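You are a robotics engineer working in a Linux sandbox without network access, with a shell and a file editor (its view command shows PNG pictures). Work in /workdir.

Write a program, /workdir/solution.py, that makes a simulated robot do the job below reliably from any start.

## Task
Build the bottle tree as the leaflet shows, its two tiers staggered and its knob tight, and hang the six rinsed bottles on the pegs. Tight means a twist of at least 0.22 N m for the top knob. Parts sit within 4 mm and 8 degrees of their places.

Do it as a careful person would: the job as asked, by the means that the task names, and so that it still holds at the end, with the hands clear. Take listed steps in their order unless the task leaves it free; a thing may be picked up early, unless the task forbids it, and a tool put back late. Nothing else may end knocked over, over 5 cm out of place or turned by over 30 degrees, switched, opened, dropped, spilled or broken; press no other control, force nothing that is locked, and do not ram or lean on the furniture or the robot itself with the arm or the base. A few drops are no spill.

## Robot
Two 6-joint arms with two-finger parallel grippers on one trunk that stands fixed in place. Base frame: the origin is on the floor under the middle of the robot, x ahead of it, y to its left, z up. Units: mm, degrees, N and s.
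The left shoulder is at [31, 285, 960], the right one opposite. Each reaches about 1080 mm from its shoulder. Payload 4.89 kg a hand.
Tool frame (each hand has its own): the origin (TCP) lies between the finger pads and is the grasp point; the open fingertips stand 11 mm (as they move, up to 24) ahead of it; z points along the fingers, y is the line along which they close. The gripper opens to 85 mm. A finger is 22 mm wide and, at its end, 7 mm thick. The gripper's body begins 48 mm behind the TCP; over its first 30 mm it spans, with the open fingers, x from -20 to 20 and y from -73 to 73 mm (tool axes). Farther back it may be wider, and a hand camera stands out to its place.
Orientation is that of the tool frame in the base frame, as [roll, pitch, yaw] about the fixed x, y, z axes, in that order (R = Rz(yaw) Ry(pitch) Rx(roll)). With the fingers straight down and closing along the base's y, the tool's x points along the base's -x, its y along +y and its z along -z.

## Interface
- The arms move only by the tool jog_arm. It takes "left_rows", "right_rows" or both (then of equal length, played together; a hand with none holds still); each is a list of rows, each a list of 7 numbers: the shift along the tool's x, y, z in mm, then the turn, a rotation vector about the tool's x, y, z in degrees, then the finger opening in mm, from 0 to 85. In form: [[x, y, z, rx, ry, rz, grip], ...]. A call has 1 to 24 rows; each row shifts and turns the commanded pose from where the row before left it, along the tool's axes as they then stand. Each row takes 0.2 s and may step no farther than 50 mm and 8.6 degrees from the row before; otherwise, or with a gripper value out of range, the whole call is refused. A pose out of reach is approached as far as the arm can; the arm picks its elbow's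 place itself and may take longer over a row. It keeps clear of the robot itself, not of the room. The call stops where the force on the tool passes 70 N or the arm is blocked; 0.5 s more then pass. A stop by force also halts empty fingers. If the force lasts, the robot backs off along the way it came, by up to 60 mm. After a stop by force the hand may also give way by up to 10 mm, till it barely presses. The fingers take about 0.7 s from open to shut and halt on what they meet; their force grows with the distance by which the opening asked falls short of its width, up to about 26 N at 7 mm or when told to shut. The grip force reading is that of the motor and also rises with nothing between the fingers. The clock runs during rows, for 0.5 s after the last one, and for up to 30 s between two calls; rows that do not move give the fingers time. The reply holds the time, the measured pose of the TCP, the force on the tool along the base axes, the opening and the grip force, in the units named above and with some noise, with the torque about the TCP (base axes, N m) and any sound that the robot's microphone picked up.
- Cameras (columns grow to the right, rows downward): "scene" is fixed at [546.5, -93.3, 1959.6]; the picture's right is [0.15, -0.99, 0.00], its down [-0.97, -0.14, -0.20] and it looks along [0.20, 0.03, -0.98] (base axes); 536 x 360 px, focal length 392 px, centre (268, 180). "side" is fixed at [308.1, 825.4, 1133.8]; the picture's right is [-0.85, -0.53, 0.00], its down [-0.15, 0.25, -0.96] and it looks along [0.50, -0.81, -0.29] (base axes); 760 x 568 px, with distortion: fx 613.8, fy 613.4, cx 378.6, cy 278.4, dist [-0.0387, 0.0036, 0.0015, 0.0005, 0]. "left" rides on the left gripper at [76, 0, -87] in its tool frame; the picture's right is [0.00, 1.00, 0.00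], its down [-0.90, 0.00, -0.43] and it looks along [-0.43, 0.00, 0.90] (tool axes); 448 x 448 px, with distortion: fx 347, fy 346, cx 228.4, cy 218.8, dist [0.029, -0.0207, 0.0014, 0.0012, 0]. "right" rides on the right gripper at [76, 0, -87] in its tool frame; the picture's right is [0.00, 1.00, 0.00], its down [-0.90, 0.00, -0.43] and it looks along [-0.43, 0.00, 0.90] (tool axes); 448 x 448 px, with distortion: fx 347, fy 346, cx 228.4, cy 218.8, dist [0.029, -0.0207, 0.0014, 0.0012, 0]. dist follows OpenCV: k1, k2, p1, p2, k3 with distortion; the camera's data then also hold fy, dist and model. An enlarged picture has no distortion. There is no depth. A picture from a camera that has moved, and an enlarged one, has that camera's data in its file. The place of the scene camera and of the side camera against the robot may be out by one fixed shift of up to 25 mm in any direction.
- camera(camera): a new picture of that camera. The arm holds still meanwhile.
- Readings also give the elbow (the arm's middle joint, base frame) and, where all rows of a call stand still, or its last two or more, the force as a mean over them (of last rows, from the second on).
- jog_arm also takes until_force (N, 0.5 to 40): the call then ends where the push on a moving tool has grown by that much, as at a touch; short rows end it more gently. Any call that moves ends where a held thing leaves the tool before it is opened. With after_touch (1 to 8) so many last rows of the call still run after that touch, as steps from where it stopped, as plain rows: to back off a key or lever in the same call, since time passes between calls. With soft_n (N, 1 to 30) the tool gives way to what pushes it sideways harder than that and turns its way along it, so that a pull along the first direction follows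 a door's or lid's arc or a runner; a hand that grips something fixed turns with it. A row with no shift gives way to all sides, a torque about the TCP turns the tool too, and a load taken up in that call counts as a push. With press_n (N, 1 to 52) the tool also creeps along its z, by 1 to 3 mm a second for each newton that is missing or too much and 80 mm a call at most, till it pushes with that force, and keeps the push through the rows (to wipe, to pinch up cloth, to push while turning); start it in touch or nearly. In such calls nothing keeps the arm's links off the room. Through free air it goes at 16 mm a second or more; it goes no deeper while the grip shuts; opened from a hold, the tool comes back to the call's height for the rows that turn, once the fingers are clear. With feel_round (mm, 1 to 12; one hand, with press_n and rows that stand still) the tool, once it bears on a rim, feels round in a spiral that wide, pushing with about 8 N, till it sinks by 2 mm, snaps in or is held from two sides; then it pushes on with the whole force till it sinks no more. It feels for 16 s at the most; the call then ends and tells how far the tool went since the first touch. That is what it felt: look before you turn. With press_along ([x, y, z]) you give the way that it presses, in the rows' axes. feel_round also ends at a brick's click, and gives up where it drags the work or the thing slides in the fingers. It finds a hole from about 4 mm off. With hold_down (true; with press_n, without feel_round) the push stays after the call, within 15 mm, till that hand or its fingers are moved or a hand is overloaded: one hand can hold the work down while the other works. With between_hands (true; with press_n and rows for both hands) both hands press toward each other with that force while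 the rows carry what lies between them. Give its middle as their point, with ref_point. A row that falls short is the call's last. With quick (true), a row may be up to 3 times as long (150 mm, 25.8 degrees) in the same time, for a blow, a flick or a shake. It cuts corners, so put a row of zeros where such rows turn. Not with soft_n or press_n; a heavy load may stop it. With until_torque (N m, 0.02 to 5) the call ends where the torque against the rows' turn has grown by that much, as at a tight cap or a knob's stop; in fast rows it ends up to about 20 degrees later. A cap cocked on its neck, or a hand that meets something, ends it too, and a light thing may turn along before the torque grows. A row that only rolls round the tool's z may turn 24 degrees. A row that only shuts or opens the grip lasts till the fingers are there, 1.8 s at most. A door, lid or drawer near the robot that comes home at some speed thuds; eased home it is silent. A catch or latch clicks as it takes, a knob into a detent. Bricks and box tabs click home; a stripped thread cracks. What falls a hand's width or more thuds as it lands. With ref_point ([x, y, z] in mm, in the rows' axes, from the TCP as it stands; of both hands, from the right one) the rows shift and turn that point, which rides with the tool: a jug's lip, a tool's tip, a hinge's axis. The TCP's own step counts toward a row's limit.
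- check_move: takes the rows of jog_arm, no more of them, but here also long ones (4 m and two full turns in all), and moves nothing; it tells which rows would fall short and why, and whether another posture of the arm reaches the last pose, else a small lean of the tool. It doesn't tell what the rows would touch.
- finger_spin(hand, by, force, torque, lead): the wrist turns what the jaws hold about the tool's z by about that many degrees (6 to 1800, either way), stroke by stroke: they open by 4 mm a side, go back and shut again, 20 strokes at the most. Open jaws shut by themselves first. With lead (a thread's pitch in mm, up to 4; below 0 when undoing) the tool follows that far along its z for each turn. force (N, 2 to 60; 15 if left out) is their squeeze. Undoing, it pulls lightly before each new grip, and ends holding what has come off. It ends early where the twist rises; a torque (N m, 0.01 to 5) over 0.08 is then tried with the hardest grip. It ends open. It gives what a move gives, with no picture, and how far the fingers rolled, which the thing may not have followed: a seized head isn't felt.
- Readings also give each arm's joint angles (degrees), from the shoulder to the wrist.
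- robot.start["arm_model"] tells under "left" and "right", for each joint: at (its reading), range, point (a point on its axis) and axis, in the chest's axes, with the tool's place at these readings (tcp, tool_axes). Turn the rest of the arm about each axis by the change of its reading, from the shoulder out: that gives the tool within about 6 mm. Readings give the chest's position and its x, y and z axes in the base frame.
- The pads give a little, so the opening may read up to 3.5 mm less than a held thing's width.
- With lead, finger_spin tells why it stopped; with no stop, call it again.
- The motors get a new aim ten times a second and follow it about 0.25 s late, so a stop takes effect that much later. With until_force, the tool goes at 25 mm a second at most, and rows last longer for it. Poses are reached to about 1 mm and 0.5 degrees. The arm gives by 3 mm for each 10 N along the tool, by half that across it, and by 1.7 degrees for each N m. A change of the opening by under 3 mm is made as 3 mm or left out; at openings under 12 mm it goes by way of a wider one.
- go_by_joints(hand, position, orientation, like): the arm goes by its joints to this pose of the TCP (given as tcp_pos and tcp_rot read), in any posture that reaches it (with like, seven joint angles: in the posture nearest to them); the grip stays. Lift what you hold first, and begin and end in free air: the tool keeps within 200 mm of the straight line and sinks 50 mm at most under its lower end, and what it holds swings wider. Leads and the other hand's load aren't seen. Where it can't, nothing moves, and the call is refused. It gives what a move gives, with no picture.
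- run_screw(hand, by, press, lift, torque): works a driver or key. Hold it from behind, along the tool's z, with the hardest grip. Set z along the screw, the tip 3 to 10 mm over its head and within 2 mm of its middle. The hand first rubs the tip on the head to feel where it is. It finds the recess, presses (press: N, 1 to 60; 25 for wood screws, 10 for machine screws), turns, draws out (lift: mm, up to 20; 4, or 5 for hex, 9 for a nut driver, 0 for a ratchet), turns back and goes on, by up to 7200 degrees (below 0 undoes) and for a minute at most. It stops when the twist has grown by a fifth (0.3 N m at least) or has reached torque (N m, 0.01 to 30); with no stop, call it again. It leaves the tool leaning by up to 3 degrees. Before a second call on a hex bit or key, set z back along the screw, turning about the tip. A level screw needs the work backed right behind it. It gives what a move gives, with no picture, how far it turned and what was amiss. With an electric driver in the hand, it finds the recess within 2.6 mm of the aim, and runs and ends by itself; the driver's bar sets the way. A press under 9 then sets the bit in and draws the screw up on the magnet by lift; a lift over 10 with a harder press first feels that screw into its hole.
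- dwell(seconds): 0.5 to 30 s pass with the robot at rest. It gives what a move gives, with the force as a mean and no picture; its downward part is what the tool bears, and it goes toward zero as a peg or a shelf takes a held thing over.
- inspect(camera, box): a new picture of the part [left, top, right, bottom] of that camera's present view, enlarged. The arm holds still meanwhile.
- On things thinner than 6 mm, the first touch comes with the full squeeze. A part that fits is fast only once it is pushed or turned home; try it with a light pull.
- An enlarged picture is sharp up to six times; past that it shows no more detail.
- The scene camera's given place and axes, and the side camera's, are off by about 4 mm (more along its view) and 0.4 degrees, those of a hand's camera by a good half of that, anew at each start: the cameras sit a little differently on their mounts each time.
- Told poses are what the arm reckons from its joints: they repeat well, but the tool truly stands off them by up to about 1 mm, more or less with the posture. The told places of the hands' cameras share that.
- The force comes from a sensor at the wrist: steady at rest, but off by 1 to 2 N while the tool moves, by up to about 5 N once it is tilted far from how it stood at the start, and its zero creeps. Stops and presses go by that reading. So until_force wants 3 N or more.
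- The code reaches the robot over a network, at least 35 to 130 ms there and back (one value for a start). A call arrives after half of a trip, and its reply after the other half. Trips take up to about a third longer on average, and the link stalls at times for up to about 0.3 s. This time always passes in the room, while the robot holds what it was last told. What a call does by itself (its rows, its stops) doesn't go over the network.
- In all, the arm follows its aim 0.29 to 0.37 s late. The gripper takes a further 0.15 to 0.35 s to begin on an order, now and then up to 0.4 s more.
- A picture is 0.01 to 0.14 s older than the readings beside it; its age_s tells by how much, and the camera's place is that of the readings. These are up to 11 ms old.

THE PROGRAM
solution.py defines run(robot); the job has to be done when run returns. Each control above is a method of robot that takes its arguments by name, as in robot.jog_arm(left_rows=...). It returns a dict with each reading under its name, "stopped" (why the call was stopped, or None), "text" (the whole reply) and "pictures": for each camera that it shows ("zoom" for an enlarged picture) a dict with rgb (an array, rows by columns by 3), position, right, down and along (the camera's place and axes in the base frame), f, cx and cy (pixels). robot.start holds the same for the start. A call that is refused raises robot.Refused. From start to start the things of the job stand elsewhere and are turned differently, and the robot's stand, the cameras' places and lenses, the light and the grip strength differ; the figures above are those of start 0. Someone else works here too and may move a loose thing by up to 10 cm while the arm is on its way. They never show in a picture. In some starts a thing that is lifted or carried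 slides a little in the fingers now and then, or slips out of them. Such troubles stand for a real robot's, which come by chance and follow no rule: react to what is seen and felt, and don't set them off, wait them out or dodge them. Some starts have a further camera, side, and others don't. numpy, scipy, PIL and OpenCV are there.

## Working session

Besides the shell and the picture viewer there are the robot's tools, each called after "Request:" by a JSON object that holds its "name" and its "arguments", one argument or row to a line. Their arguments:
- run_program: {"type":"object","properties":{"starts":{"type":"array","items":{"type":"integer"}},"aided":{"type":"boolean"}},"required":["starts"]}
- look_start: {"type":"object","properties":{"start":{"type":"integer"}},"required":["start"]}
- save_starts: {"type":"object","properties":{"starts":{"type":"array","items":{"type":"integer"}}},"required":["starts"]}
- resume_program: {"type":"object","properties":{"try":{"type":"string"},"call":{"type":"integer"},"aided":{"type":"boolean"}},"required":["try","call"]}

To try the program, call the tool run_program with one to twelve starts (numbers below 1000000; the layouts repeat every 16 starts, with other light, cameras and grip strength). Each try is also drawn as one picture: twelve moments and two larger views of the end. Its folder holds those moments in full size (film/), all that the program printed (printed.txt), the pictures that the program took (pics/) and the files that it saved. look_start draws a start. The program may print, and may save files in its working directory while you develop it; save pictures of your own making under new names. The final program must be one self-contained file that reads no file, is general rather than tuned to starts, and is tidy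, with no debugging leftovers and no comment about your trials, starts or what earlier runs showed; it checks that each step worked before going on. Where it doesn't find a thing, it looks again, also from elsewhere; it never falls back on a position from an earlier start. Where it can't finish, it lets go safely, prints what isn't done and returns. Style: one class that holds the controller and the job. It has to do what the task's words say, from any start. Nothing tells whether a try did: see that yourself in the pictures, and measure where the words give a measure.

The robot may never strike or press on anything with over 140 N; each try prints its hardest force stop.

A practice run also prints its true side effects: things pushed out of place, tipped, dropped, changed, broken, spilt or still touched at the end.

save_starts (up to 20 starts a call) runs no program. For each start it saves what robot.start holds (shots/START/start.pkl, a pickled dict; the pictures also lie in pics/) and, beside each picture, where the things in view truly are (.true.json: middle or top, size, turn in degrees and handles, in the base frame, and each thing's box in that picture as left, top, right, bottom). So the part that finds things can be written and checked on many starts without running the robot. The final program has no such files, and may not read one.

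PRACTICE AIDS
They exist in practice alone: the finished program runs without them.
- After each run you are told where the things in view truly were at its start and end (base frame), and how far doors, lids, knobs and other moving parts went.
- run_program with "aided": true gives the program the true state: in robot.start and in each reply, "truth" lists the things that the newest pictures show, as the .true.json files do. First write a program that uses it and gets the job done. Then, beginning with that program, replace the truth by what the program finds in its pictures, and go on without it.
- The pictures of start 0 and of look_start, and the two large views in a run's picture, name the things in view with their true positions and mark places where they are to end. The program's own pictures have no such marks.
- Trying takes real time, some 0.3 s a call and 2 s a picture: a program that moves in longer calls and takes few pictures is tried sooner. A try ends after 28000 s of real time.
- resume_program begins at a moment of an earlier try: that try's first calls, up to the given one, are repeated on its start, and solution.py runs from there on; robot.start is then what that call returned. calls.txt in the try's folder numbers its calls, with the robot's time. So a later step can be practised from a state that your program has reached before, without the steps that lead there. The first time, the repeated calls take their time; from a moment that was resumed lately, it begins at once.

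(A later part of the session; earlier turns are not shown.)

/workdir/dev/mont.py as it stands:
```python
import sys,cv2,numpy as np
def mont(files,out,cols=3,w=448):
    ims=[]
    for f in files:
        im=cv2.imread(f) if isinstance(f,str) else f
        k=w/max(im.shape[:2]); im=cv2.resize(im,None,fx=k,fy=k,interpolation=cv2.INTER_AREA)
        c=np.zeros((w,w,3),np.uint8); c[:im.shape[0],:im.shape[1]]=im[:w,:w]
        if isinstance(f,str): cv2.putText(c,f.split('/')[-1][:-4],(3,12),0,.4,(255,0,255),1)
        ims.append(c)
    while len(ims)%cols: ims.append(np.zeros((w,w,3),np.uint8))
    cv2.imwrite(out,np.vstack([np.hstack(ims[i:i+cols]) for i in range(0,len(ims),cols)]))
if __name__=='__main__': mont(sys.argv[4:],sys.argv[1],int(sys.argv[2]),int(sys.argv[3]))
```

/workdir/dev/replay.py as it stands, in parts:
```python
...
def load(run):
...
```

```bash
cd /workdir; for s in 10 11 14; do echo == $s; grep -nE "identify|plan |SOUND|of 576" runs/017_start$s/moves.txt | grep -v "bottle" | head -22 | cut -c1-170; done
```

```text
== 10
43:  identify tier by scene of 13 score 1.13 at (936.0 -270.1 770.4) tilt 0 err (1.0 0.9 0.4) truetilt 0
44:  identify tier by scene of 13 score 1.13 at (1109.8 201.4 770.4) tilt 0 err (-0.5 0.7 0.4) truetilt 0
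45:  identify knob by scene of 14 score 1.14 at (697.7 -51.1 765.5) tilt 0 err (-0.3 -0.1 1.0) truetilt 0
46:  identify sleeve by scene of 10 score 1.06 at (659.9 84.4 765.4) tilt 0 err (-0.1 -0.6 0.4) truetilt 0
47:  identify sleeve by scene of 10 score 1.10 at (700.2 -154.8 765.4) tilt 0 err (0.2 0.2 0.4) truetilt 0
48:  plan base left cost 3 grasp (0.0 0.0 70.0) lean 50
82:  plan sleeve right cost 32 grasp (0.0 0.0 25.0) lean 50
91:142 195.7 r travel<put<mount 6 (803.3 27.0 962.0) F (0.3 2.7 -0.3) M [-0.25, 0.03, -0.33] g 56.3  heard: thud SOUND heard: thud
92:143 196.7 r travel<put<mount 0 (803.3 27.1 962.0) F (0.4 2.3 0.1) M [-0.22, 0.07, -0.28] g 56.3  heard: thud, thud, thud SOUND heard: thud, thud, thud
98:  identify sleeve by scene of 1 score 1.11 at (700.2 -155.0 765.3) tilt 0 err (0.2 0.0 0.3) truetilt 0
109:  reject sleeve of 576 at (775.7 -40.5 773.5)
110:  plan sleeve left cost 95 grasp (-4.9 0.0 28.9) lean 45
145:  reject sleeve of 576 at (776.5 -40.6 773.7)
146:  plan tier right cost 5 grasp (77.7 -0.0 69.5) lean 38
161:  identify tier by scene of 13 score 1.09 at (912.7 -181.9 770.5) tilt 0 err (-0.1 0.5 0.5) truetilt 0
172:  reject sleeve of 576 at (775.5 -40.4 773.5)
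173:  plan tier right cost 5 grasp (77.7 -0.0 69.5) lean 38
209:  reject sleeve of 576 at (776.5 -40.8 773.6)
221:  reject sleeve of 576 at (776.5 -40.8 773.6)
234:  reject sleeve of 576 at (776.5 -40.8 773.6)
247:  reject sleeve of 576 at (776.5 -40.8 773.6)
260:  reject sleeve of 576 at (776.5 -40.8 773.6)
== 11
31:  identify tier by scene of 13 score 1.13 at (1028.0 251.0 771.5) tilt 0 err (0.3 0.2 1.5) truetilt 0
32:  identify tier by scene of 13 score 1.12 at (935.7 -320.1 771.5) tilt 0 err (0.8 0.9 1.5) truetilt 0
33:  identify knob by scene of 14 score 1.14 at (708.2 -65.4 766.6) tilt 0 err (0.2 -0.4 2.1) truetilt 0
34:  identify sleeve by scene of 10 score 1.10 at (704.7 74.8 766.5) tilt 0 err (-0.3 -0.2 1.5) truetilt 0
35:  identify sleeve by scene of 10 score 1.08 at (714.6 -187.7 766.5) tilt 0 err (0.6 0.3 1.5) truetilt 0
36:  plan sleeve right cost 31 grasp (0.0 0.0 25.0) lean 50
44:73 75.9 r travel<put<mount 7 (851.1 -24.2 997.3) F (-0.7 -0.3 -0.2) M [0.0, -0.08, -0.13] g 56.4  heard: thud SOUND heard: thud
61:  identify sleeve by scene of 576 score 0.80 at (856.1 19.0 769.4) tilt 90 err (-2.0 -0.1 2.4) truetilt 90
62:  plan sleeve left cost 32 grasp (0.0 0.0 25.0) lean 50
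85:  plan tier left cost 5 grasp (77.7 -0.0 69.5) lean 38
101:  identify tier by scene of 13 score 0.97 at (1012.1 137.1 776.0) tilt 52 err (1.3 0.4 0.8) truetilt 52
102:  plan tier right cost 6 grasp (77.7 0.0 69.5) lean 38
== 14
31:  identify tier by scene of 13 score 1.14 at (1019.4 309.9 770.0) tilt 0 err (1.4 0.3 0.0) truetilt 0
32:  identify tier by scene of 13 score 1.12 at (951.5 -240.4 770.0) tilt 0 err (1.6 -0.3 0.0) truetilt 0
33:  identify knob by scene of 14 score 1.10 at (686.6 -64.4 765.1) tilt 0 err (0.6 -0.4 0.6) truetilt 0
34:  identify sleeve by scene of 10 score 1.11 at (656.5 140.2 765.0) tilt 0 err (1.6 -0.8 -0.0) truetilt 0
35:  identify sleeve by scene of 10 score 1.10 at (671.8 -131.1 765.0) tilt 0 err (0.8 -0.1 0.0) truetilt 0
36:  plan sleeve right cost 31 grasp (0.0 0.0 25.0) lean 50
45:74 81.3 r travel<put<mount 7 (813.6 35.0 994.2) F (-1.6 -2.3 -0.1) M [0.3, -0.21, 0.13] g 56.3  heard: thud SOUND heard: thud
62:  reject sleeve of 576 at (763.3 -25.7 773.2)
63:  plan sleeve left cost 37 grasp (0.0 0.0 25.0) lean 50
98:  reject sleeve of 576 at (764.6 -25.6 773.1)
99:  plan tier left cost 5 grasp (77.7 -0.0 69.5) lean 38
112:  identify tier by scene of 13 score 1.14 at (1009.8 305.3 770.0) tilt 0 err (1.2 0.1 0.0) truetilt 0
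123:  reject sleeve of 576 at (763.2 -25.6 773.2)
124:  plan tier left cost 4 grasp (77.7 -0.0 69.5) lean 38
155:  reject sleeve of 576 at (764.3 -25.1 773.1)
167:  reject sleeve of 576 at (764.3 -25.1 773.1)
180:  reject sleeve of 576 at (764.3 -25.1 773.1)
193:  reject sleeve of 576 at (764.3 -25.1 773.1)
206:  reject sleeve of 576 at (764.3 -25.1 773.1)
221:  reject sleeve of 576 at (763.4 -25.6 773.2)
233:  reject sleeve of 576 at (763.4 -25.6 773.2)
246:  reject sleeve of 576 at (763.4 -25.6 773.2)
```

```bash
cd /workdir; grep -v "reject" runs/017_start0/moves.txt | grep -vE "settle|park|lookouts" | sed -n 75,330p | cut -c1-165 | grep -vE "travel<seize|line<seize|grip<seize|line<pick|track base|fit.* seize" | head -150
```

```text
  fit19 in_place tier seen 512 sup 0.00 at (888.5 -58.9 803.0) moved (0.1 -0.1 0.5 1.6 1.2 0.4) err (-37.6 245.5 78.0) yaw 28.6
  identify sleeve by scene of 1 score 1.04 at (863.4 -11.0 773.3) tilt 0 err (0.4 -0.0 0.3) truetilt 180
  identify tier by scene of 13 score 1.00 at (922.7 -289.1 775.1) tilt 59 err (0.5 -0.1 1.0) truetilt 59
  plan tier right cost 9 grasp (77.7 -0.0 69.5) lean 67
167 182.5 r travel<put 17 (851.4 -156.0 1041.9) F (0.7 0.6 0.5) M [-0.17, 0.2, 0.08] g 12.9  
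168 183.6 r travel<put 2 (823.3 -102.4 1009.1) F (-0.2 0.5 0.3) M [-0.16, 0.15, 0.05] g 12.9  
  fit21 measure_hold tier seen 490 sup 0.97 at (888.7 -57.4 941.7) moved (-1.8 -0.9 -0.3 -0.0 -0.0 -0.1) err (1.1 0.6 0.7) yaw 0.2
  fit21 measure_hold base seen 369 sup 0.89 at (889.3 -58.3 741.0) moved (1.0 -0.0 0.5 -0.0 0.0 0.0) err (1.3 0.7 1.0) yaw 0.2
176 191.7 r line<slide 15 (824.6 -103.7 966.0) F (0.2 1.3 0.5) M [-0.21, 0.23, -0.01] g 12.9  
177 196.1 r line<slide 10 (824.8 -103.5 875.5) F (0.8 1.0 0.4) M [-0.21, 0.23, 0.06] g 12.9  
178 197.6 r line<slide 4 (823.2 -103.3 871.1) F (0.5 1.7 3.1) M [-0.07, -0.07, -0.09] g 12.9  
179 199.2 r grip<release 1 (823.3 -103.4 870.4) F (0.6 1.7 1.6) M [-0.21, 0.19, -0.02] g 27.2  
180 200.7 r line<release 4 (782.6 -141.2 892.6) F (0.7 1.4 0.8) M [-0.14, 0.11, -0.01] g 27.2  
  fit22 in_place tier seen 502 sup 0.98 at (888.9 -58.4 801.7) moved (-0.1 0.4 -1.3 0.1 0.0 -0.2) err (0.3 -0.5 -0.3) yaw 0.1
  identify sleeve by scene of 1 score 0.99 at (863.6 -10.7 773.3) tilt 0 err (0.6 0.3 0.3) truetilt 180
  plan sleeve left cost 35 grasp (-0.0 0.0 25.0) lean 45
198 224.7 l travel<put 2 (812.1 17.8 853.5) F (-1.6 -0.6 3.1) M [0.37, 0.01, 0.22] g 39.5  
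199 226.2 l travel<put<mount 4 (838.0 -21.4 986.3) F (-1.3 0.6 3.8) M [0.14, 0.19, 0.06] g 56.3  heard: thud SOUND heard: thud
200 227.4 l travel<put<mount 0 (837.8 -21.1 986.3) F (-1.1 0.3 3.7) M [0.17, 0.22, 0.07] g 56.3  
201 228.9 l grip<release 1 (837.8 -21.1 986.3) F (-1.2 0.4 3.7) M [0.15, 0.2, 0.07] g 59.1  
202 230.3 l line<release 3 (802.5 0.8 1029.7) F (-0.9 0.6 3.7) M [0.14, 0.21, 0.05] g 59.1  
  fit25 track tier seen 403 sup 0.99 at (888.7 -58.7 801.6) moved (0.2 -0.6 0.2 0.0 0.0 -0.4) err (0.1 -0.8 -0.4) yaw -0.4
  fit26 in_place sleeve seen 23 sup 0.00 at (888.2 -59.0 838.2) moved (0.2 0.2 -0.5 -0.9 1.1 -0.0) err (0.2 0.0 76.2)
  fit28 track tier seen 401 sup 0.99 at (888.9 -58.6 801.6) moved (0.1 -0.3 0.1 0.0 0.0 0.0) err (0.3 -0.7 -0.4) yaw -0.4
  fit29 in_place sleeve seen 54 sup 0.06 at (888.1 -59.2 838.5) moved (0.2 0.3 -0.1 -1.5 0.5 -0.1) err (0.1 -0.2 76.5)
  identify sleeve by right of 576 score 0.87 at (832.4 -4.4 773.5) tilt 0 err (-0.6 -0.4 0.5) truetilt 180
  plan sleeve right cost 30 grasp (-0.0 0.0 25.0) lean 45
461 376.6 r travel<put 2 (781.1 -31.9 853.6) F (0.1 2.8 -1.1) M [-0.3, -0.07, -0.22] g 38.9  
462 378.9 r travel<put 8 (814.4 15.5 1012.0) F (-0.4 0.8 -0.4) M [-0.1, -0.07, -0.05] g 38.9  
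463 380.3 r travel<put 3 (888.6 -58.8 966.6) F (0.4 1.3 0.8) M [-0.21, 0.14, -0.03] g 38.9  
  fit31 measure_hold sleeve seen 144 sup 0.74 at (888.7 -58.4 941.3) moved (-0.0 0.2 0.4 0.3 -0.5 -0.2) err (0.7 0.6 0.3)
  fit31 measure_hold base seen 679 sup 0.94 at (889.1 -58.8 740.6) moved (0.6 -0.2 0.0 -0.0 0.0 -0.1) err (1.1 0.2 0.6) yaw 0.1
467 384.5 r line<slide 15 (888.9 -58.6 922.1) F (-0.3 1.8 1.2) M [-0.29, 0.07, -0.11] g 38.9  
468 387.5 r line<slide 6 (888.9 -58.6 866.9) F (-0.4 0.6 -0.1) M [-0.1, -0.01, -0.01] g 38.9  
469 389.1 r line<slide 4 (889.1 -59.3 863.6) F (-0.3 1.1 3.4) M [-0.07, -0.01, 0.0] g 38.9  
470 390.4 r grip<release 1 (888.6 -59.5 862.1) F (-0.4 0.7 0.9) M [-0.13, 0.04, -0.03] g 53.5  
471 391.7 r line<release 3 (853.5 -83.8 904.7) F (-0.3 1.1 0.1) M [-0.12, -0.02, -0.06] g 53.5  
  fit32 in_place sleeve seen 54 sup 0.87 at (888.2 -58.2 837.7) moved (1.0 -0.1 -0.9 -1.1 0.2 0.2) err (0.2 1.8 -0.3)
  plan tier left cost 5 grasp (77.7 -0.0 69.5) lean 38
486 413.5 l travel<put<mount 3 (951.1 185.0 938.9) F (-0.9 1.2 2.9) M [-0.01, 0.1, 0.0] g 29.1  
487 414.6 l travel<put<mount 0 (952.1 185.1 939.0) F (-1.1 0.7 3.0) M [0.03, 0.09, 0.05] g 29.1  
488 416.0 l grip<release 1 (952.1 185.1 939.0) F (-1.0 1.3 2.7) M [-0.04, 0.07, 0.0] g 40.3  
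489 417.5 l line<release 4 (921.8 205.0 987.1) F (-1.1 1.1 3.5) M [0.03, 0.12, 0.01] g 40.3  
  fit35 track tier seen 399 sup 0.97 at (889.0 -58.6 801.6) moved (0.1 -0.1 0.1 -0.0 -0.0 0.1) err (0.8 -0.6 -0.4) yaw 0.6
  fit36 in_place tier seen 475 sup 0.00 at (888.4 -59.0 878.4) moved (0.0 0.0 -0.1 -0.5 0.1 -0.4) err (0.2 -1.0 76.4) yaw 0.7
  identify tier by scene of 13 score 1.03 at (1050.4 314.8 775.2) tilt 59 err (0.7 0.8 0.7) truetilt 59
  plan tier left cost 16 grasp (77.7 0.0 69.5) lean 76
507 440.2 l travel<put 12 (851.6 24.8 1040.2) F (-3.4 -0.7 3.9) M [0.62, 0.3, 0.53] g 12.9  
508 441.4 l travel<put 2 (818.6 -24.8 1009.2) F (-3.6 -0.7 4.5) M [0.68, 0.35, 0.54] g 12.9  
  fit38 measure_hold tier seen 503 sup 0.93 at (892.2 -55.1 933.5) moved (2.0 -1.1 -6.9 0.2 -1.3 4.2) err (-0.1 -0.5 0.5) yaw -0.0
  fit38 measure_hold base seen 599 sup 0.89 at (889.6 -59.0 740.6) moved (0.9 -0.6 0.0 -0.0 -0.0 -0.1) err (1.6 -0.0 0.6) yaw -0.0
  fit39 measure_hold tier seen 519 sup 0.92 at (889.7 -59.3 941.4) moved (-0.1 -0.2 0.1 0.0 -0.1 0.1) err (2.1 -0.2 1.4) yaw -0.2
  fit39 measure_hold base seen 573 sup 0.88 at (889.6 -59.2 740.7) moved (-0.1 -0.1 0.1 -0.0 -0.0 -0.0) err (1.6 -0.2 0.7) yaw -0.0
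518 449.2 l line<slide 15 (814.4 -25.1 971.1) F (-4.0 -0.5 4.1) M [0.66, 0.23, 0.6] g 12.9  
519 450.5 l line<slide 2 (814.6 -25.2 956.0) F (-3.5 -1.2 4.2) M [0.71, 0.31, 0.57] g 12.9  
520 451.8 l line<slide 3 (814.5 -24.3 953.0) F (-3.5 -1.2 6.6) M [0.61, 0.1, 0.61] g 12.9  
521 453.1 l grip<release 1 (814.5 -24.3 952.1) F (-4.0 -1.4 4.9) M [0.64, 0.17, 0.67] g 26.9  
522 454.7 l line<release 4 (785.9 25.8 967.8) F (-4.1 -1.6 4.9) M [0.67, 0.18, 0.68] g 26.9  
  fit40 in_place tier seen 448 sup 0.99 at (889.2 -58.9 878.0) moved (0.1 -0.1 -0.7 0.1 -0.0 0.3) err (0.6 0.1 0.0) yaw 0.3
  plan knob right cost 14 grasp (-0.0 0.0 26.0) lean 50
537 474.5 r travel<put 2 (687.5 -54.9 846.5) F (-0.9 1.7 -0.7) M [-0.16, -0.14, -0.14] g 39.5  
538 476.3 r travel<put<mount 5 (816.7 -74.6 990.5) F (0.0 2.0 0.3) M [-0.19, 0.03, -0.14] g 56.0  heard: thud SOUND heard: thud
539 477.4 r travel<put<mount 0 (816.5 -74.5 990.4) F (0.1 1.8 0.2) M [-0.18, 0.03, -0.12] g 56.0  
540 479.0 r grip<release 1 (816.3 -74.4 991.2) F (-0.4 2.0 0.3) M [-0.2, -0.01, -0.16] g 59.1  
541 480.5 r line<release 4 (771.0 -79.9 1029.7) F (-0.1 1.8 -0.6) M [-0.16, -0.11, -0.13] g 59.1  
  fit43 track tier seen 364 sup 0.97 at (889.1 -58.7 801.6) moved (0.0 -0.1 0.0 0.0 -0.0 0.2) err (0.9 -0.7 -0.4) yaw 0.7
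  fit44 track tier seen 370 sup 0.99 at (888.9 -58.8 878.0) moved (-0.5 -0.3 0.1 0.0 -0.0 -0.6) err (0.2 0.2 0.0) yaw -0.3
  fit45 in_place knob seen 154 sup 0.05 at (888.4 -58.6 927.7) moved (0.3 0.3 4.1 -0.3 0.0 0.1) err (95.4 8.4 180.2)
  identify knob by scene of 14 score 0.81 at (793.9 -66.6 773.8) tilt 0 err (0.9 0.4 1.3) truetilt 0
  plan knob right cost 16 grasp (-0.0 0.0 26.0) lean 30
561 503.1 r travel<put 2 (740.2 -91.4 854.2) F (0.7 1.9 -1.2) M [-0.22, 0.04, -0.1] g 39.5  
562 505.0 r travel<put 6 (783.9 -66.2 1057.0) F (-0.6 0.7 -0.8) M [-0.07, -0.1, -0.03] g 39.5  
563 506.7 r travel<put 4 (887.5 -59.7 965.4) F (-0.4 1.2 -0.5) M [-0.16, -0.06, -0.05] g 39.5  
  fit47 measure_hold knob seen 100 sup 0.85 at (888.1 -58.6 940.8) moved (0.3 0.8 -0.1 -0.5 -0.4 -0.2) err (1.1 0.4 1.3)
  fit47 measure_hold base seen 830 sup 0.91 at (889.0 -58.9 741.0) moved (0.4 -0.0 0.4 0.0 0.0 -0.1) err (1.0 0.1 1.0) yaw -0.2
570 512.0 r line<slide 5 (888.5 -59.4 953.3) F (-0.2 1.1 -0.6) M [-0.12, -0.04, -0.02] g 39.5  
571 512.9 r line<slide 1 (888.8 -59.5 952.7) F (-0.5 0.6 -0.6) M [-0.06, -0.08, -0.01] g 39.5  
572 514.3 r line<slide 3 (889.1 -59.6 949.5) F (-0.6 1.2 1.1) M [-0.05, -0.06, -0.04] g 39.5  
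573 515.8 r grip<release 1 (888.9 -59.8 948.6) F (-0.9 0.6 0.7) M [-0.08, -0.07, -0.04] g 53.5  
574 517.4 r line<release 4 (863.9 -76.9 999.9) F (0.3 0.6 0.2) M [-0.08, 0.05, 0.0] g 53.5  
  fit48 in_place knob seen 120 sup 0.99 at (888.6 -59.2 923.3) moved (-0.4 -0.2 -0.7 0.0 0.1 -0.2) err (0.6 -0.2 0.8)
  plan bottle right cost 39 grasp (-4.8 0.0 136.3) lean 75
587 535.6 r travel<put 2 (765.3 -310.6 897.7) F (-0.1 0.4 -2.4) M [-0.05, -0.01, -0.01] g 53.5  
588 540.0 r travel<put<mount 18 (1024.5 -183.9 1016.8) F (-0.2 1.2 1.0) M [-0.13, 0.03, -0.05] g 70.8  heard: thud SOUND heard: thud
589 541.1 r travel<put<mount 0 (1024.8 -183.9 1016.4) F (-0.1 1.5 0.0) M [-0.16, -0.02, -0.06] g 70.8  
590 542.0 r grip<release 1 (1024.8 -183.9 1016.4) F (-0.4 1.7 0.4) M [-0.2, -0.03, -0.09] g 70.8  
591 543.4 r line<release 3 (989.4 -193.3 1063.5) F (0.2 1.1 0.1) M [-0.12, 0.01, -0.04] g 70.8  
  fit51 track tier seen 361 sup 0.96 at (888.9 -58.8 801.6) moved (0.0 0.0 -0.1 -0.0 -0.0 -0.8) err (0.7 0.2 -0.4) yaw -0.2
  fit52 track tier seen 331 sup 0.99 at (888.6 -58.9 878.0) moved (0.2 -0.0 -0.1 -0.0 0.0 -0.1) err (1.1 0.5 0.0) yaw 0.5
  fit53 in_place bottle seen 303 sup 0.01 at (985.7 -109.6 909.3) moved (0.1 -0.1 -0.3 0.6 0.7 -0.0) err (236.7 151.4 136.3)
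  identify bottle by scene of 1 score 1.13 at (1266.2 -75.8 772.7) tilt 90 err (-5.6 1.8 5.7) truetilt 90
  plan bottle right cost 38 grasp (-4.8 0.0 136.3) lean 75
612 569.3 r travel<put 23 (1053.8 -144.3 1045.0) F (0.1 1.1 -1.7) M [-0.14, 0.01, -0.05] g 53.2  
613 570.4 r travel<put 1 (1052.6 -146.8 1017.2) F (0.2 1.9 -2.7) M [-0.18, -0.03, -0.11] g 53.2  
  fit55 measure_hold bottle seen 286 sup 0.84 at (1034.4 -133.5 982.5) moved (-1.4 0.6 1.0 -0.3 -0.8 -1.4) err (0.4 -0.5 0.5)
  fit55 measure_hold tier seen 265 sup 0.96 at (889.8 -61.1 802.3) moved (-2.3 -0.8 0.7 -0.1 -0.0 0.0) err (1.6 -2.1 0.3) yaw -0.2
619 575.5 r line<slide 10 (1040.0 -140.8 994.1) F (0.5 1.4 -1.4) M [-0.18, 0.07, -0.04] g 53.2  
620 578.6 r line<slide 6 (1005.7 -123.4 947.4) F (0.0 1.4 -0.8) M [-0.2, 0.07, -0.07] g 53.2  
621 580.0 r line<slide 3 (1004.8 -123.7 944.8) F (-0.5 1.8 -1.5) M [-0.17, -0.02, -0.1] g 53.2  
622 581.3 r grip<release 1 (1004.8 -123.6 943.7) F (-0.4 1.7 0.2) M [-0.17, -0.05, -0.11] g 68.3  
623 582.8 r line<release 4 (965.1 -137.5 986.9) F (-0.1 1.0 -0.3) M [-0.1, -0.05, -0.04] g 68.3  
  fit56 in_place bottle seen 275 sup 0.91 at (992.2 -109.2 905.6) moved (-1.1 1.9 -1.2 -1.3 4.9 1.1) err (1.2 0.8 -0.4)
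  plan bottle left cost 14 grasp (-4.8 0.0 125.3) lean 75
635 602.1 l travel<put<mount 3 (788.4 369.5 867.9) F (-0.3 1.4 1.1) M [-0.21, 0.02, -0.08] g 70.8  
636 603.2 l travel<put<mount 0 (788.3 369.5 868.0) F (0.1 1.4 1.4) M [-0.21, 0.07, -0.08] g 70.8  
637 604.1 l grip<release 1 (788.3 369.5 868.0) F (-0.1 1.6 1.1) M [-0.23, 0.04, -0.08] g 70.8  
638 605.5 l line<release 3 (765.7 366.2 922.9) F (0.2 1.6 1.7) M [-0.25, 0.11, -0.09] g 70.8  
  fit59 track tier seen 285 sup 0.72 at (889.9 -60.6 802.3) moved (0.5 -0.1 0.2 0.1 -0.0 0.9) err (0.3 -1.6 -0.7) yaw -0.2
  fit60 track tier seen 367 sup 0.77 at (889.5 -59.2 877.9) moved (-0.9 -0.1 0.1 0.0 -0.1 1.1) err (0.6 0.5 -1.1) yaw -0.4
  fit61 in_place bottle seen 360 sup 0.00 at (882.8 47.6 911.2) moved (0.0 0.0 -0.0 0.0 -0.0 0.0) err (-108.2 157.6 5.2)
  identify bottle by scene of 1 score 1.09 at (781.9 392.1 772.8) tilt 90 err (-1.1 -0.6 -0.2) truetilt 90
  plan bottle left cost 15 grasp (-4.8 0.0 125.3) lean 75
656 629.6 l travel<put 20 (841.9 172.5 1037.8) F (-1.2 2.8 2.3) M [-0.23, 0.53, -0.35] g 53.5  
657 630.8 l travel<put 2 (873.7 120.6 1006.9) F (-1.7 2.4 2.8) M [-0.23, 0.57, -0.32] g 53.5  
  fit63 measure_hold bottle seen 353 sup 0.77 at (879.3 103.3 984.6) moved (-0.7 -1.1 2.2 0.1 -0.2 1.0) err (-0.7 0.3 1.6)
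  fit63 measure_hold tier seen 200 sup 0.94 at (888.9 -59.3 803.3) moved (1.3 0.9 1.0 1.2 -0.8 0.4) err (-0.7 -0.4 0.3) yaw 0.1
663 635.9 l line<slide 10 (877.1 102.1 985.6) F (-1.6 2.3 2.6) M [-0.22, 0.55, -0.28] g 53.5  
664 639.0 l line<slide 6 (878.4 65.8 939.3) F (-1.6 2.3 2.8) M [-0.22, 0.57, -0.28] g 53.5  
665 641.0 l line<slide 4 (877.9 64.4 936.9) F (-1.7 3.8 4.4) M [-0.27, 0.56, -0.36] g 53.5  stopped in row 4 (left hand): the force on the tool changed by as much as
666 642.2 l line<slide 2 (878.6 64.2 936.9) F (-3.0 5.5 6.3) M [-0.27, 0.71, -0.46] g 53.5  
667 644.4 l grip<release 1 (878.7 64.3 936.7) F (-1.3 2.7 4.2) M [-0.24, 0.54, -0.32] g 68.9  
668 645.9 l line<release 4 (823.7 57.3 956.8) F (-1.1 2.2 4.3) M [-0.21, 0.52, -0.27] g 68.9  
  fit64 in_place bottle seen 358 sup 0.88 at (883.3 53.0 909.7) moved (-0.1 0.1 0.4 0.3 4.3 1.2) err (0.3 1.0 0.7)
  plan bottle right cost 16 grasp (-4.3 -0.0 114.5) lean 60
684 667.8 r grip<release 1 (720.3 -435.1 829.8) F (-0.2 1.1 -0.7) M [-0.12, -0.09, -0.02] g 70.8  
685 669.1 r line<release 3 (690.1 -433.0 881.3) F (0.1 1.4 -0.9) M [-0.2, -0.06, -0.06] g 70.8  
  fit67 track tier seen 194 sup 0.73 at (888.9 -59.1 802.9) moved (0.3 0.1 -0.3 0.0 0.0 0.5) err (-0.7 -0.1 0.9) yaw 0.6
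  fit68 track tier seen 360 sup 0.86 at (889.9 -59.0 878.0) moved (-0.2 -0.4 0.2 0.1 -0.1 -0.3) err (1.2 0.1 -1.0) yaw 0.4
  fit69 in_place bottle seen 292 sup 0.00 at (802.2 -122.1 913.0) moved (-0.0 0.0 -0.0 -0.0 -0.1 0.0) err (-189.8 -15.1 6.0)
  identify bottle by scene of 1 score 1.08 at (723.0 -438.9 772.8) tilt 90 err (1.9 0.3 -0.2) truetilt 90
  plan bottle right cost 17 grasp (-4.3 -0.0 114.5) lean 60
703 686.4 r travel<put 23 (721.0 -436.3 849.2) F (-0.1 0.3 -0.4) M [-0.03, -0.06, 0.03] g 46.5  stopped in row 1 (right hand): the held thing left the tool; the comm
704 687.8 r grip<release 1 (721.2 -436.4 849.3) F (-0.2 0.5 -0.2) M [-0.06, -0.04, 0.01] g 70.3  
705 689.3 r line<release 4 (691.2 -433.8 901.2) F (0.7 1.1 -0.2) M [-0.13, 0.08, -0.05] g 70.0  
  fit72 track tier seen 193 sup 0.76 at (888.8 -58.9 802.7) moved (0.2 0.0 -0.1 0.0 0.0 0.1) err (-0.8 0.1 0.7) yaw 0.7
  fit73 track tier seen 362 sup 0.88 at (890.0 -58.8 878.1) moved (-0.0 -0.2 0.2 0.1 -0.1 -0.0) err (1.3 0.2 -0.9) yaw 0.3
  fit74 in_place bottle seen 293 sup 0.00 at (802.3 -122.0 912.9) moved (-0.0 0.0 -0.0 -0.0 -0.0 0.0) err (-189.7 -15.0 5.9)
  identify bottle by scene of 1 score 1.04 at (730.5 -392.0 772.9) tilt 90 err (2.5 0.1 -1.1) truetilt 90
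  plan bottle right cost 16 grasp (-4.3 -0.0 114.5) lean 60
723 710.8 r travel<put 22 (744.7 -158.7 1028.1) F (1.6 2.4 -2.2) M [0.0, -0.02, -0.27] g 53.2  
724 711.7 r travel<put 1 (745.9 -160.5 999.1) F (1.4 1.7 -1.3) M [0.01, 0.11, -0.16] g 53.2  
  fit76 measure_hold bottle seen 336 sup 0.79 at (755.0 -153.9 985.2) moved (-3.2 0.1 2.4 -0.2 -0.2 -1.4) err (-1.0 0.1 1.2)
  fit76 measure_hold tier seen 169 sup 0.89 at (887.5 -59.9 803.9) moved (-0.9 1.4 1.2 0.8 0.5 -0.4) err (-2.1 -1.0 1.9) yaw 0.2
  fit77 measure_hold bottle seen 337 sup 0.77 at (760.0 -152.0 988.1) moved (0.9 0.3 -0.4 -0.1 -0.2 -0.2) err (-1.0 -0.0 1.1)
  fit77 measure_hold tier seen 163 sup 0.93 at (887.3 -60.2 804.3) moved (-0.3 0.2 0.3 0.1 0.2 -0.1) err (-2.3 -1.3 2.3) yaw 0.2
737 721.5 r line<slide 10 (761.8 -148.9 980.2) F (0.6 2.1 -1.4) M [-0.02, 0.05, -0.17] g 53.2  
738 724.6 r line<slide 6 (790.3 -127.5 932.2) F (1.2 1.8 -1.1) M [0.03, 0.12, -0.15] g 53.2  
739 725.9 r line<slide 3 (792.0 -125.9 930.6) F (0.0 1.8 -0.2) M [-0.03, 0.05, -0.26] g 53.2  
740 727.2 r grip<release 1 (792.0 -126.0 929.5) F (1.1 1.8 -0.4) M [-0.01, 0.01, -0.19] g 68.3  
741 728.8 r line<release 4 (734.5 -112.3 939.4) F (1.7 2.2 0.7) M [-0.01, 0.11, -0.24] g 68.3  
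```

```bash
cd /workdir; grep -nE "identify knob|plan knob|SOUND|fit.*seize knob" runs/017_start12/moves.txt | cut -c1-170; grep -n -B4 -A3 "identify knob" runs/017_start12/moves.txt | tail -9 | cut -c1-150; cd dev; cat > t_pic.py <<'E'
"pictures by pic index: python3 t_pic.py run fitno before count"
from replay import *
run=sys.argv[1]; F=load(run)[int(sys.argv[2])-1]; k=F['shots'][0].pic
pics=sorted(glob.glob(f'/workdir/runs/{run}/pics/*_zoom.png'),key=lambda f:int(f.split('/')[-1].split('_')[0]))
a=k-int(sys.argv[3]); L=pics[a:a+int(sys.argv[4])]; print(a,L)
mont.mont([cv2.imread(p) for p in L],'/tmp/a.png',min(len(L),4),420)
E
python3 t_pic.py 017_start12 54 0 1 >/dev/null; grep -n "seize knob" ../runs/017_start12/moves.txt | head -3
```

```text
33:  identify knob by scene of 14 score 1.13 at (648.0 31.1 765.7) tilt 0 err (-0.0 -1.9 1.2) truetilt 0
47:76 77.1 l travel<put<mount 7 (828.1 25.0 996.6) F (-0.1 -0.6 1.0) M [0.08, 0.11, 0.05] g 56.4  heard: thud SOUND heard: thud
97:139 146.9 r travel<put<mount 4 (860.7 -85.4 985.8) F (1.0 0.4 -2.2) M [0.03, -0.05, -0.02] g 29.3  heard: thud SOUND heard: thud
202:269 308.8 l travel<put<mount 6 (861.1 188.6 1018.9) F (-0.6 0.1 0.7) M [0.03, 0.0, 0.03] g 29.3  heard: thud SOUND heard: thud
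232:  plan knob left cost 13 grasp (-0.0 0.0 26.0) lean 50
235:  fit38 seize knob seen 108 sup 0.91 at (649.6 31.5 741.1) moved (1.6 0.5 0.4 -0.1 -0.1 0.1) err (1.6 -1.5 1.6)
241:316 363.3 l travel<put<mount 7 (777.0 42.9 1011.8) F (-0.5 -0.3 0.5) M [0.02, 0.02, 0.03] g 56.0  heard: thud SOUND heard: thud
250:  identify knob by scene of 14 score 1.11 at (698.8 -2.3 766.0) tilt 0 err (1.8 -2.3 0.5) truetilt 180
251:  plan knob left cost 13 grasp (-0.0 0.0 26.0) lean 50
254:  fit43 seize knob seen 102 sup 0.50 at (708.9 -5.6 741.2) moved (10.1 -3.2 0.2 -0.0 -0.1 -0.6) err (11.9 -5.6 0.7)
318:  plan knob right cost 9 grasp (-0.0 0.0 26.0) lean 30
321:  fit54 seize knob seen 109 sup 0.98 at (708.6 -3.5 746.0) moved (-0.8 1.7 0.1 -0.0 0.0 0.9) err (0.6 0.5 5.5)
391:  plan knob right cost 9 grasp (-0.0 0.0 26.0) lean 30
394:  fit64 seize knob seen 109 sup 0.99 at (710.2 -2.7 745.6) moved (0.9 -0.4 0.1 -0.0 -0.0 -0.2) err (1.2 0.3 6.1)
464:  plan knob right cost 9 grasp (-0.0 0.0 26.0) lean 30
467:  fit74 seize knob seen 109 sup 1.00 at (710.0 -2.4 746.0) moved (-0.3 -0.0 0.1 -0.0 -0.0 1.0) err (0.0 0.6 5.5)
--
246-  fit39 track base seen 409 sup 0.97 at (880.1 53.1 740.8) moved (-0.8 0.3 -0.3 0.0 -0.0 0.0) err (-0.9 -1.9 0.8) yaw -0.0
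247-  fit40 track tier seen 324 sup 0.98 at (880.6 53.1 802.2) moved (0.2 0.1 0.0 0.0 -0.0 0.1) err (0.4 -0.9 0.2) yaw 0.7
248-  fit41 track tier seen 360 sup 0.99 at (880.5 53.3 877.9) moved (-0.4 -0.3 0.4 0.0 -0.0 0.0) err (-1.1 -1.5 -0.1) yaw -0.3
249-  fit42 in_place knob seen 129 sup 0.01 at (880.3 54.1 923.7) moved (0.3 0.5 -0.0 -0.8 0.5 -0.1) err (183.3 54.1 183.2)
250:  identify knob by scene of 14 score 1.11 at (698.8 -2.3 766.0) tilt 0 err (1.8 -2.3 0.5) truetilt 180
251-  plan knob left cost 13 grasp (-0.0 0.0 26.0) lean 50
252-331 375.6 l travel<seize 11 (620.6 71.5 916.0) F (-0.5 -0.4 0.5) M [0.04, 0.03, 0.06] g 59.3  
253-332 377.2 l travel<seize 4 (654.8 11.2 805.5) F (-0.2 -0.2 0.8) M [0.05, 0.08, 0.02] g 59.3  
235:  fit38 seize knob seen 108 sup 0.91 at (649.6 31.5 741.1) moved (1.6 0.5 0.4 -0.1 -0.1 0.1) err (1.6 -1.5 1.6)
254:  fit43 seize knob seen 102 sup 0.50 at (708.9 -5.6 741.2) moved (10.1 -3.2 0.2 -0.0 -0.1 -0.6) err (11.9 -5.6 0.7)
321:  fit54 seize knob seen 109 sup 0.98 at (708.6 -3.5 746.0) moved (-0.8 1.7 0.1 -0.0 0.0 0.9) err (0.6 0.5 5.5)
```

```bash
cd /workdir/dev; export OMP_NUM_THREADS=1; python3 t_pic.py 017_start12 43 4 8; sed -n 254,275p ../runs/017_start12/moves.txt | cut -c1-170
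```

```text
172 ['/workdir/runs/017_start12/pics/363_zoom.png', '/workdir/runs/017_start12/pics/364_zoom.png', '/workdir/runs/017_start12/pics/365_zoom.png', '/workdir/runs/017_start12/pics/366_zoom.png', '/workdir/runs/017_start12/pics/369_zoom.png', '/workdir/runs/017_start12/pics/380_zoom.png', '/workdir/runs/017_start12/pics/381_zoom.png', '/workdir/runs/017_start12/pics/382_zoom.png']
  fit43 seize knob seen 102 sup 0.50 at (708.9 -5.6 741.2) moved (10.1 -3.2 0.2 -0.0 -0.1 -0.6) err (11.9 -5.6 0.7)
334 378.1 l line<settle 1 (665.4 8.0 805.4) F (-0.6 -0.4 0.8) M [0.04, 0.05, 0.07] g 59.3  
335 381.2 l line<seize 6 (708.0 -6.0 768.0) F (-0.6 -0.1 1.1) M [0.03, 0.1, 0.04] g 59.3  
336 382.1 l line<settle 1 (709.6 -5.5 766.8) F (-0.3 -0.2 0.9) M [0.02, 0.11, 0.04] g 59.3  
337 382.9 l line<settle 1 (708.4 -4.9 766.8) F (-0.5 -0.1 0.7) M [0.03, 0.04, 0.03] g 59.3  
338 385.0 l grip<seize 1 (708.4 -4.9 766.8) F (-0.5 -0.2 0.7) M [0.05, 0.05, 0.06] g 39.1  
339 386.0 l line<pick 2 (708.9 -5.1 786.9) F (-0.6 -0.1 0.1) M [0.02, 0.0, 0.05] g 39.1  
340 387.8 l travel<put 4 (708.5 -5.9 937.3) F (-0.3 -0.3 -0.1) M [0.03, 0.0, 0.04] g 39.1  
341 389.2 l travel<put 4 (813.9 30.7 1017.2) F (0.0 -0.3 0.6) M [0.02, 0.09, 0.03] g 39.1  
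342 390.3 l travel<put 2 (879.3 53.8 966.0) F (-0.1 -0.7 0.9) M [0.06, 0.14, 0.05] g 39.1  
  fit44 measure_hold knob seen 104 sup 0.36 at (875.3 53.7 942.5) moved (-4.7 -0.0 2.1 -0.4 -0.5 -0.2) err (7.3 -3.3 4.0)
  fit44 measure_hold base seen 938 sup 0.94 at (880.9 53.4 741.6) moved (0.9 0.0 0.8 0.1 0.1 0.0) err (-0.1 -1.6 1.6) yaw 0.0
  fit45 measure_hold knob seen 121 sup 0.65 at (868.9 56.3 944.4) moved (-11.9 1.0 4.0 0.9 -1.5 -2.7) err (0.9 -0.7 5.9)
  fit45 measure_hold base seen 941 sup 0.94 at (880.9 53.4 741.6) moved (0.9 0.0 0.8 0.1 0.1 0.0) err (-0.1 -1.6 1.6) yaw 0.0
346 392.0 l line<settle 1 (892.4 52.5 962.6) F (-0.3 0.0 0.8) M [0.02, 0.11, 0.01] g 39.1  
  fit46 measure_hold knob seen 107 sup 0.63 at (881.6 53.3 941.7) moved (0.3 -0.8 0.5 -0.2 -0.1 -0.2) err (1.6 -0.7 6.2)
  fit46 measure_hold base seen 772 sup 0.94 at (880.9 53.3 741.7) moved (0.0 -0.1 0.1 0.0 0.0 -0.1) err (-0.1 -1.7 1.7) yaw -0.1
350 394.1 l line<slide 5 (893.1 52.7 955.0) F (-0.2 -0.8 1.7) M [0.06, 0.17, 0.07] g 39.5  stopped in row 5 (left hand): the force on the tool changed by as much as was a
351 395.4 l line<slide 3 (892.8 52.8 955.0) F (-0.2 -0.4 1.5) M [0.05, 0.18, 0.03] g 39.5  stopped in row 3 (left hand): the force on the tool changed by as much as was a
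352 396.7 l line<slide 3 (893.0 52.7 954.9) F (-0.2 -0.3 2.0) M [0.03, 0.11, 0.03] g 39.5  stopped in row 3 (left hand): the force on the tool changed by as much as was a
353 414.0 l feel_in<put 2 (892.5 51.0 955.1) F (1.7 0.1 8.6) M [0.14, 0.15, 0.02] g 39.5  
354 414.9 l line<put 1 (892.0 51.4 958.0) F (0.0 -0.2 0.0) M [0.01, 0.05, 0.01] g 39.5  
```

View /tmp/a.png

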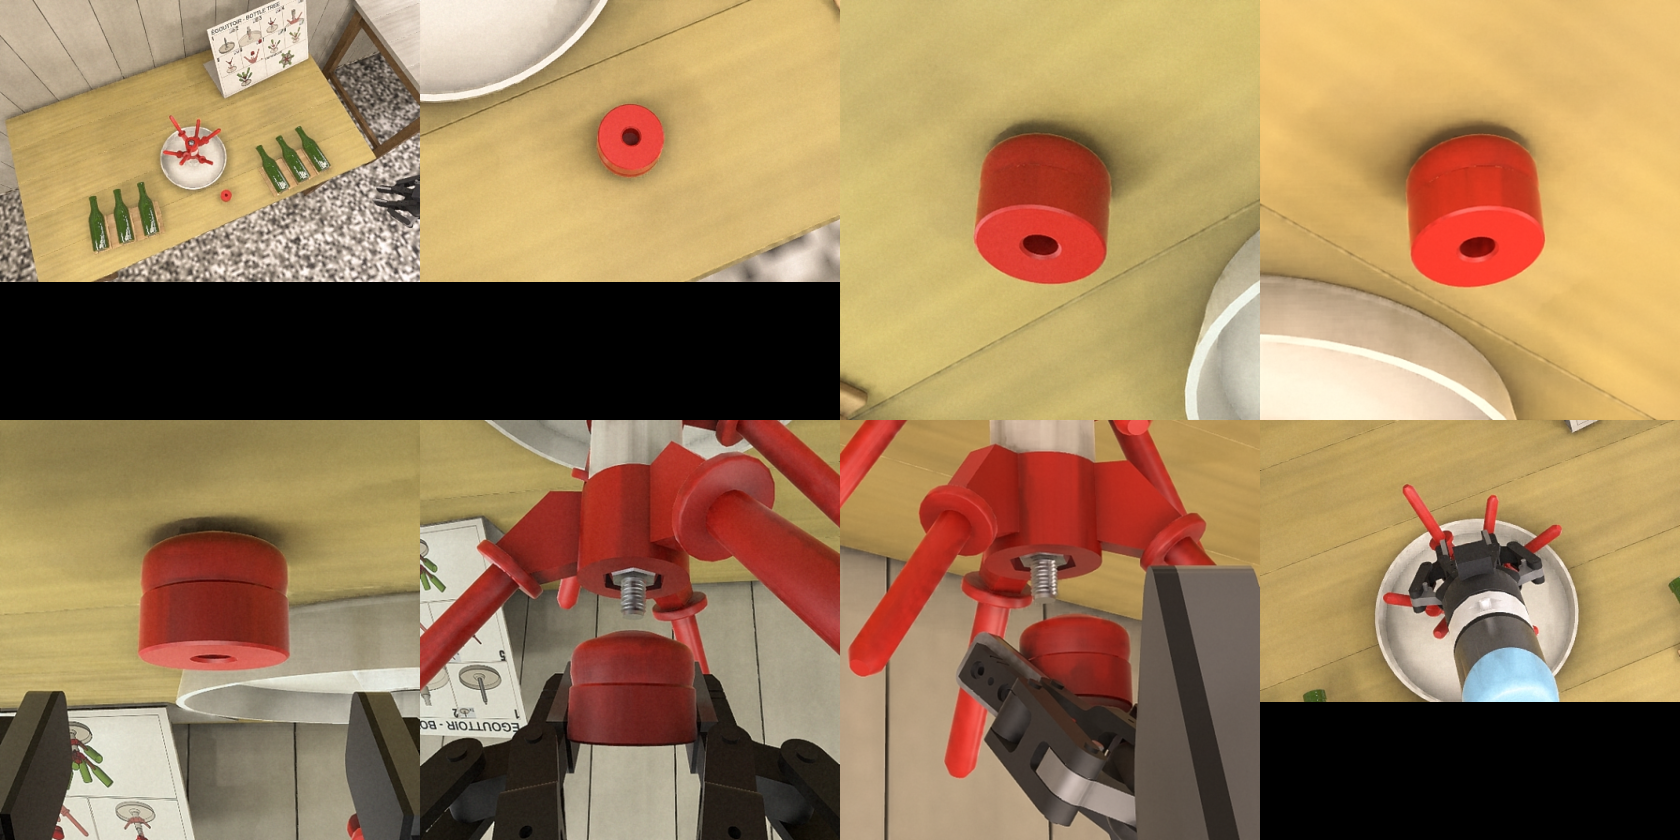

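```bash
cd /workdir/dev; export OMP_NUM_THREADS=1; sed -n 46,63p ../runs/017_start14/moves.txt | cut -c1-150; python3 t_pic.py 017_start14 14 3 4
```

```text
75 82.5 r travel<put<mount 0 (813.6 35.2 994.0) F (-1.2 -2.2 0.1) M [0.27, -0.14, 0.13] g 56.1  
76 84.0 r grip<release 1 (813.6 35.2 994.0) F (-1.5 -2.4 0.0) M [0.29, -0.18, 0.14] g 59.2  
77 85.6 r line<release 4 (769.8 20.5 1032.0) F (-1.0 -1.7 0.0) M [0.24, -0.12, 0.07] g 59.2  
78 89.9 r travel<park 16 (479.6 -326.7 1113.9) F (-0.4 -1.8 -0.1) M [0.27, -0.08, 0.07] g 59.2  
  fit12 track base seen 676 sup 0.95 at (862.3 1.3 740.2) moved (-0.4 -0.1 0.1 0.0 -0.0 0.0) err (0.3 -0.7 0.2) yaw 0.4
  fit13 in_place sleeve seen 30 sup 0.03 at (861.9 1.5 760.3) moved (-0.3 0.3 -1.8 -1.0 -1.4 -0.2) err (69.9 -67.5 4.3)
  reject sleeve of 10 at (594.0 -578.3 765.1)
  reject sleeve of 10 at (1133.0 -176.5 765.1)
  reject sleeve of 10 at (1082.9 -559.4 765.1)
  reject sleeve of 10 at (1234.8 664.0 765.1)
  reject sleeve of 10 at (673.6 -407.3 765.1)
  reject sleeve of 10 at (664.7 -309.2 765.1)
  reject sleeve of 10 at (1110.4 -311.5 765.1)
  reject sleeve of 10 at (659.2 -220.7 765.1)
  reject sleeve of 10 at (1091.1 -419.1 765.1)
  reject sleeve of 10 at (1021.8 -665.7 765.1)
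  reject sleeve of 576 at (763.3 -25.7 773.2)
  plan sleeve left cost 37 grasp (0.0 0.0 25.0) lean 50
73 ['/workdir/runs/017_start14/pics/113_zoom.png', '/workdir/runs/017_start14/pics/114_zoom.png', '/workdir/runs/017_start14/pics/116_zoom.png', '/workdir/runs/017_start14/pics/120_zoom.png']
```

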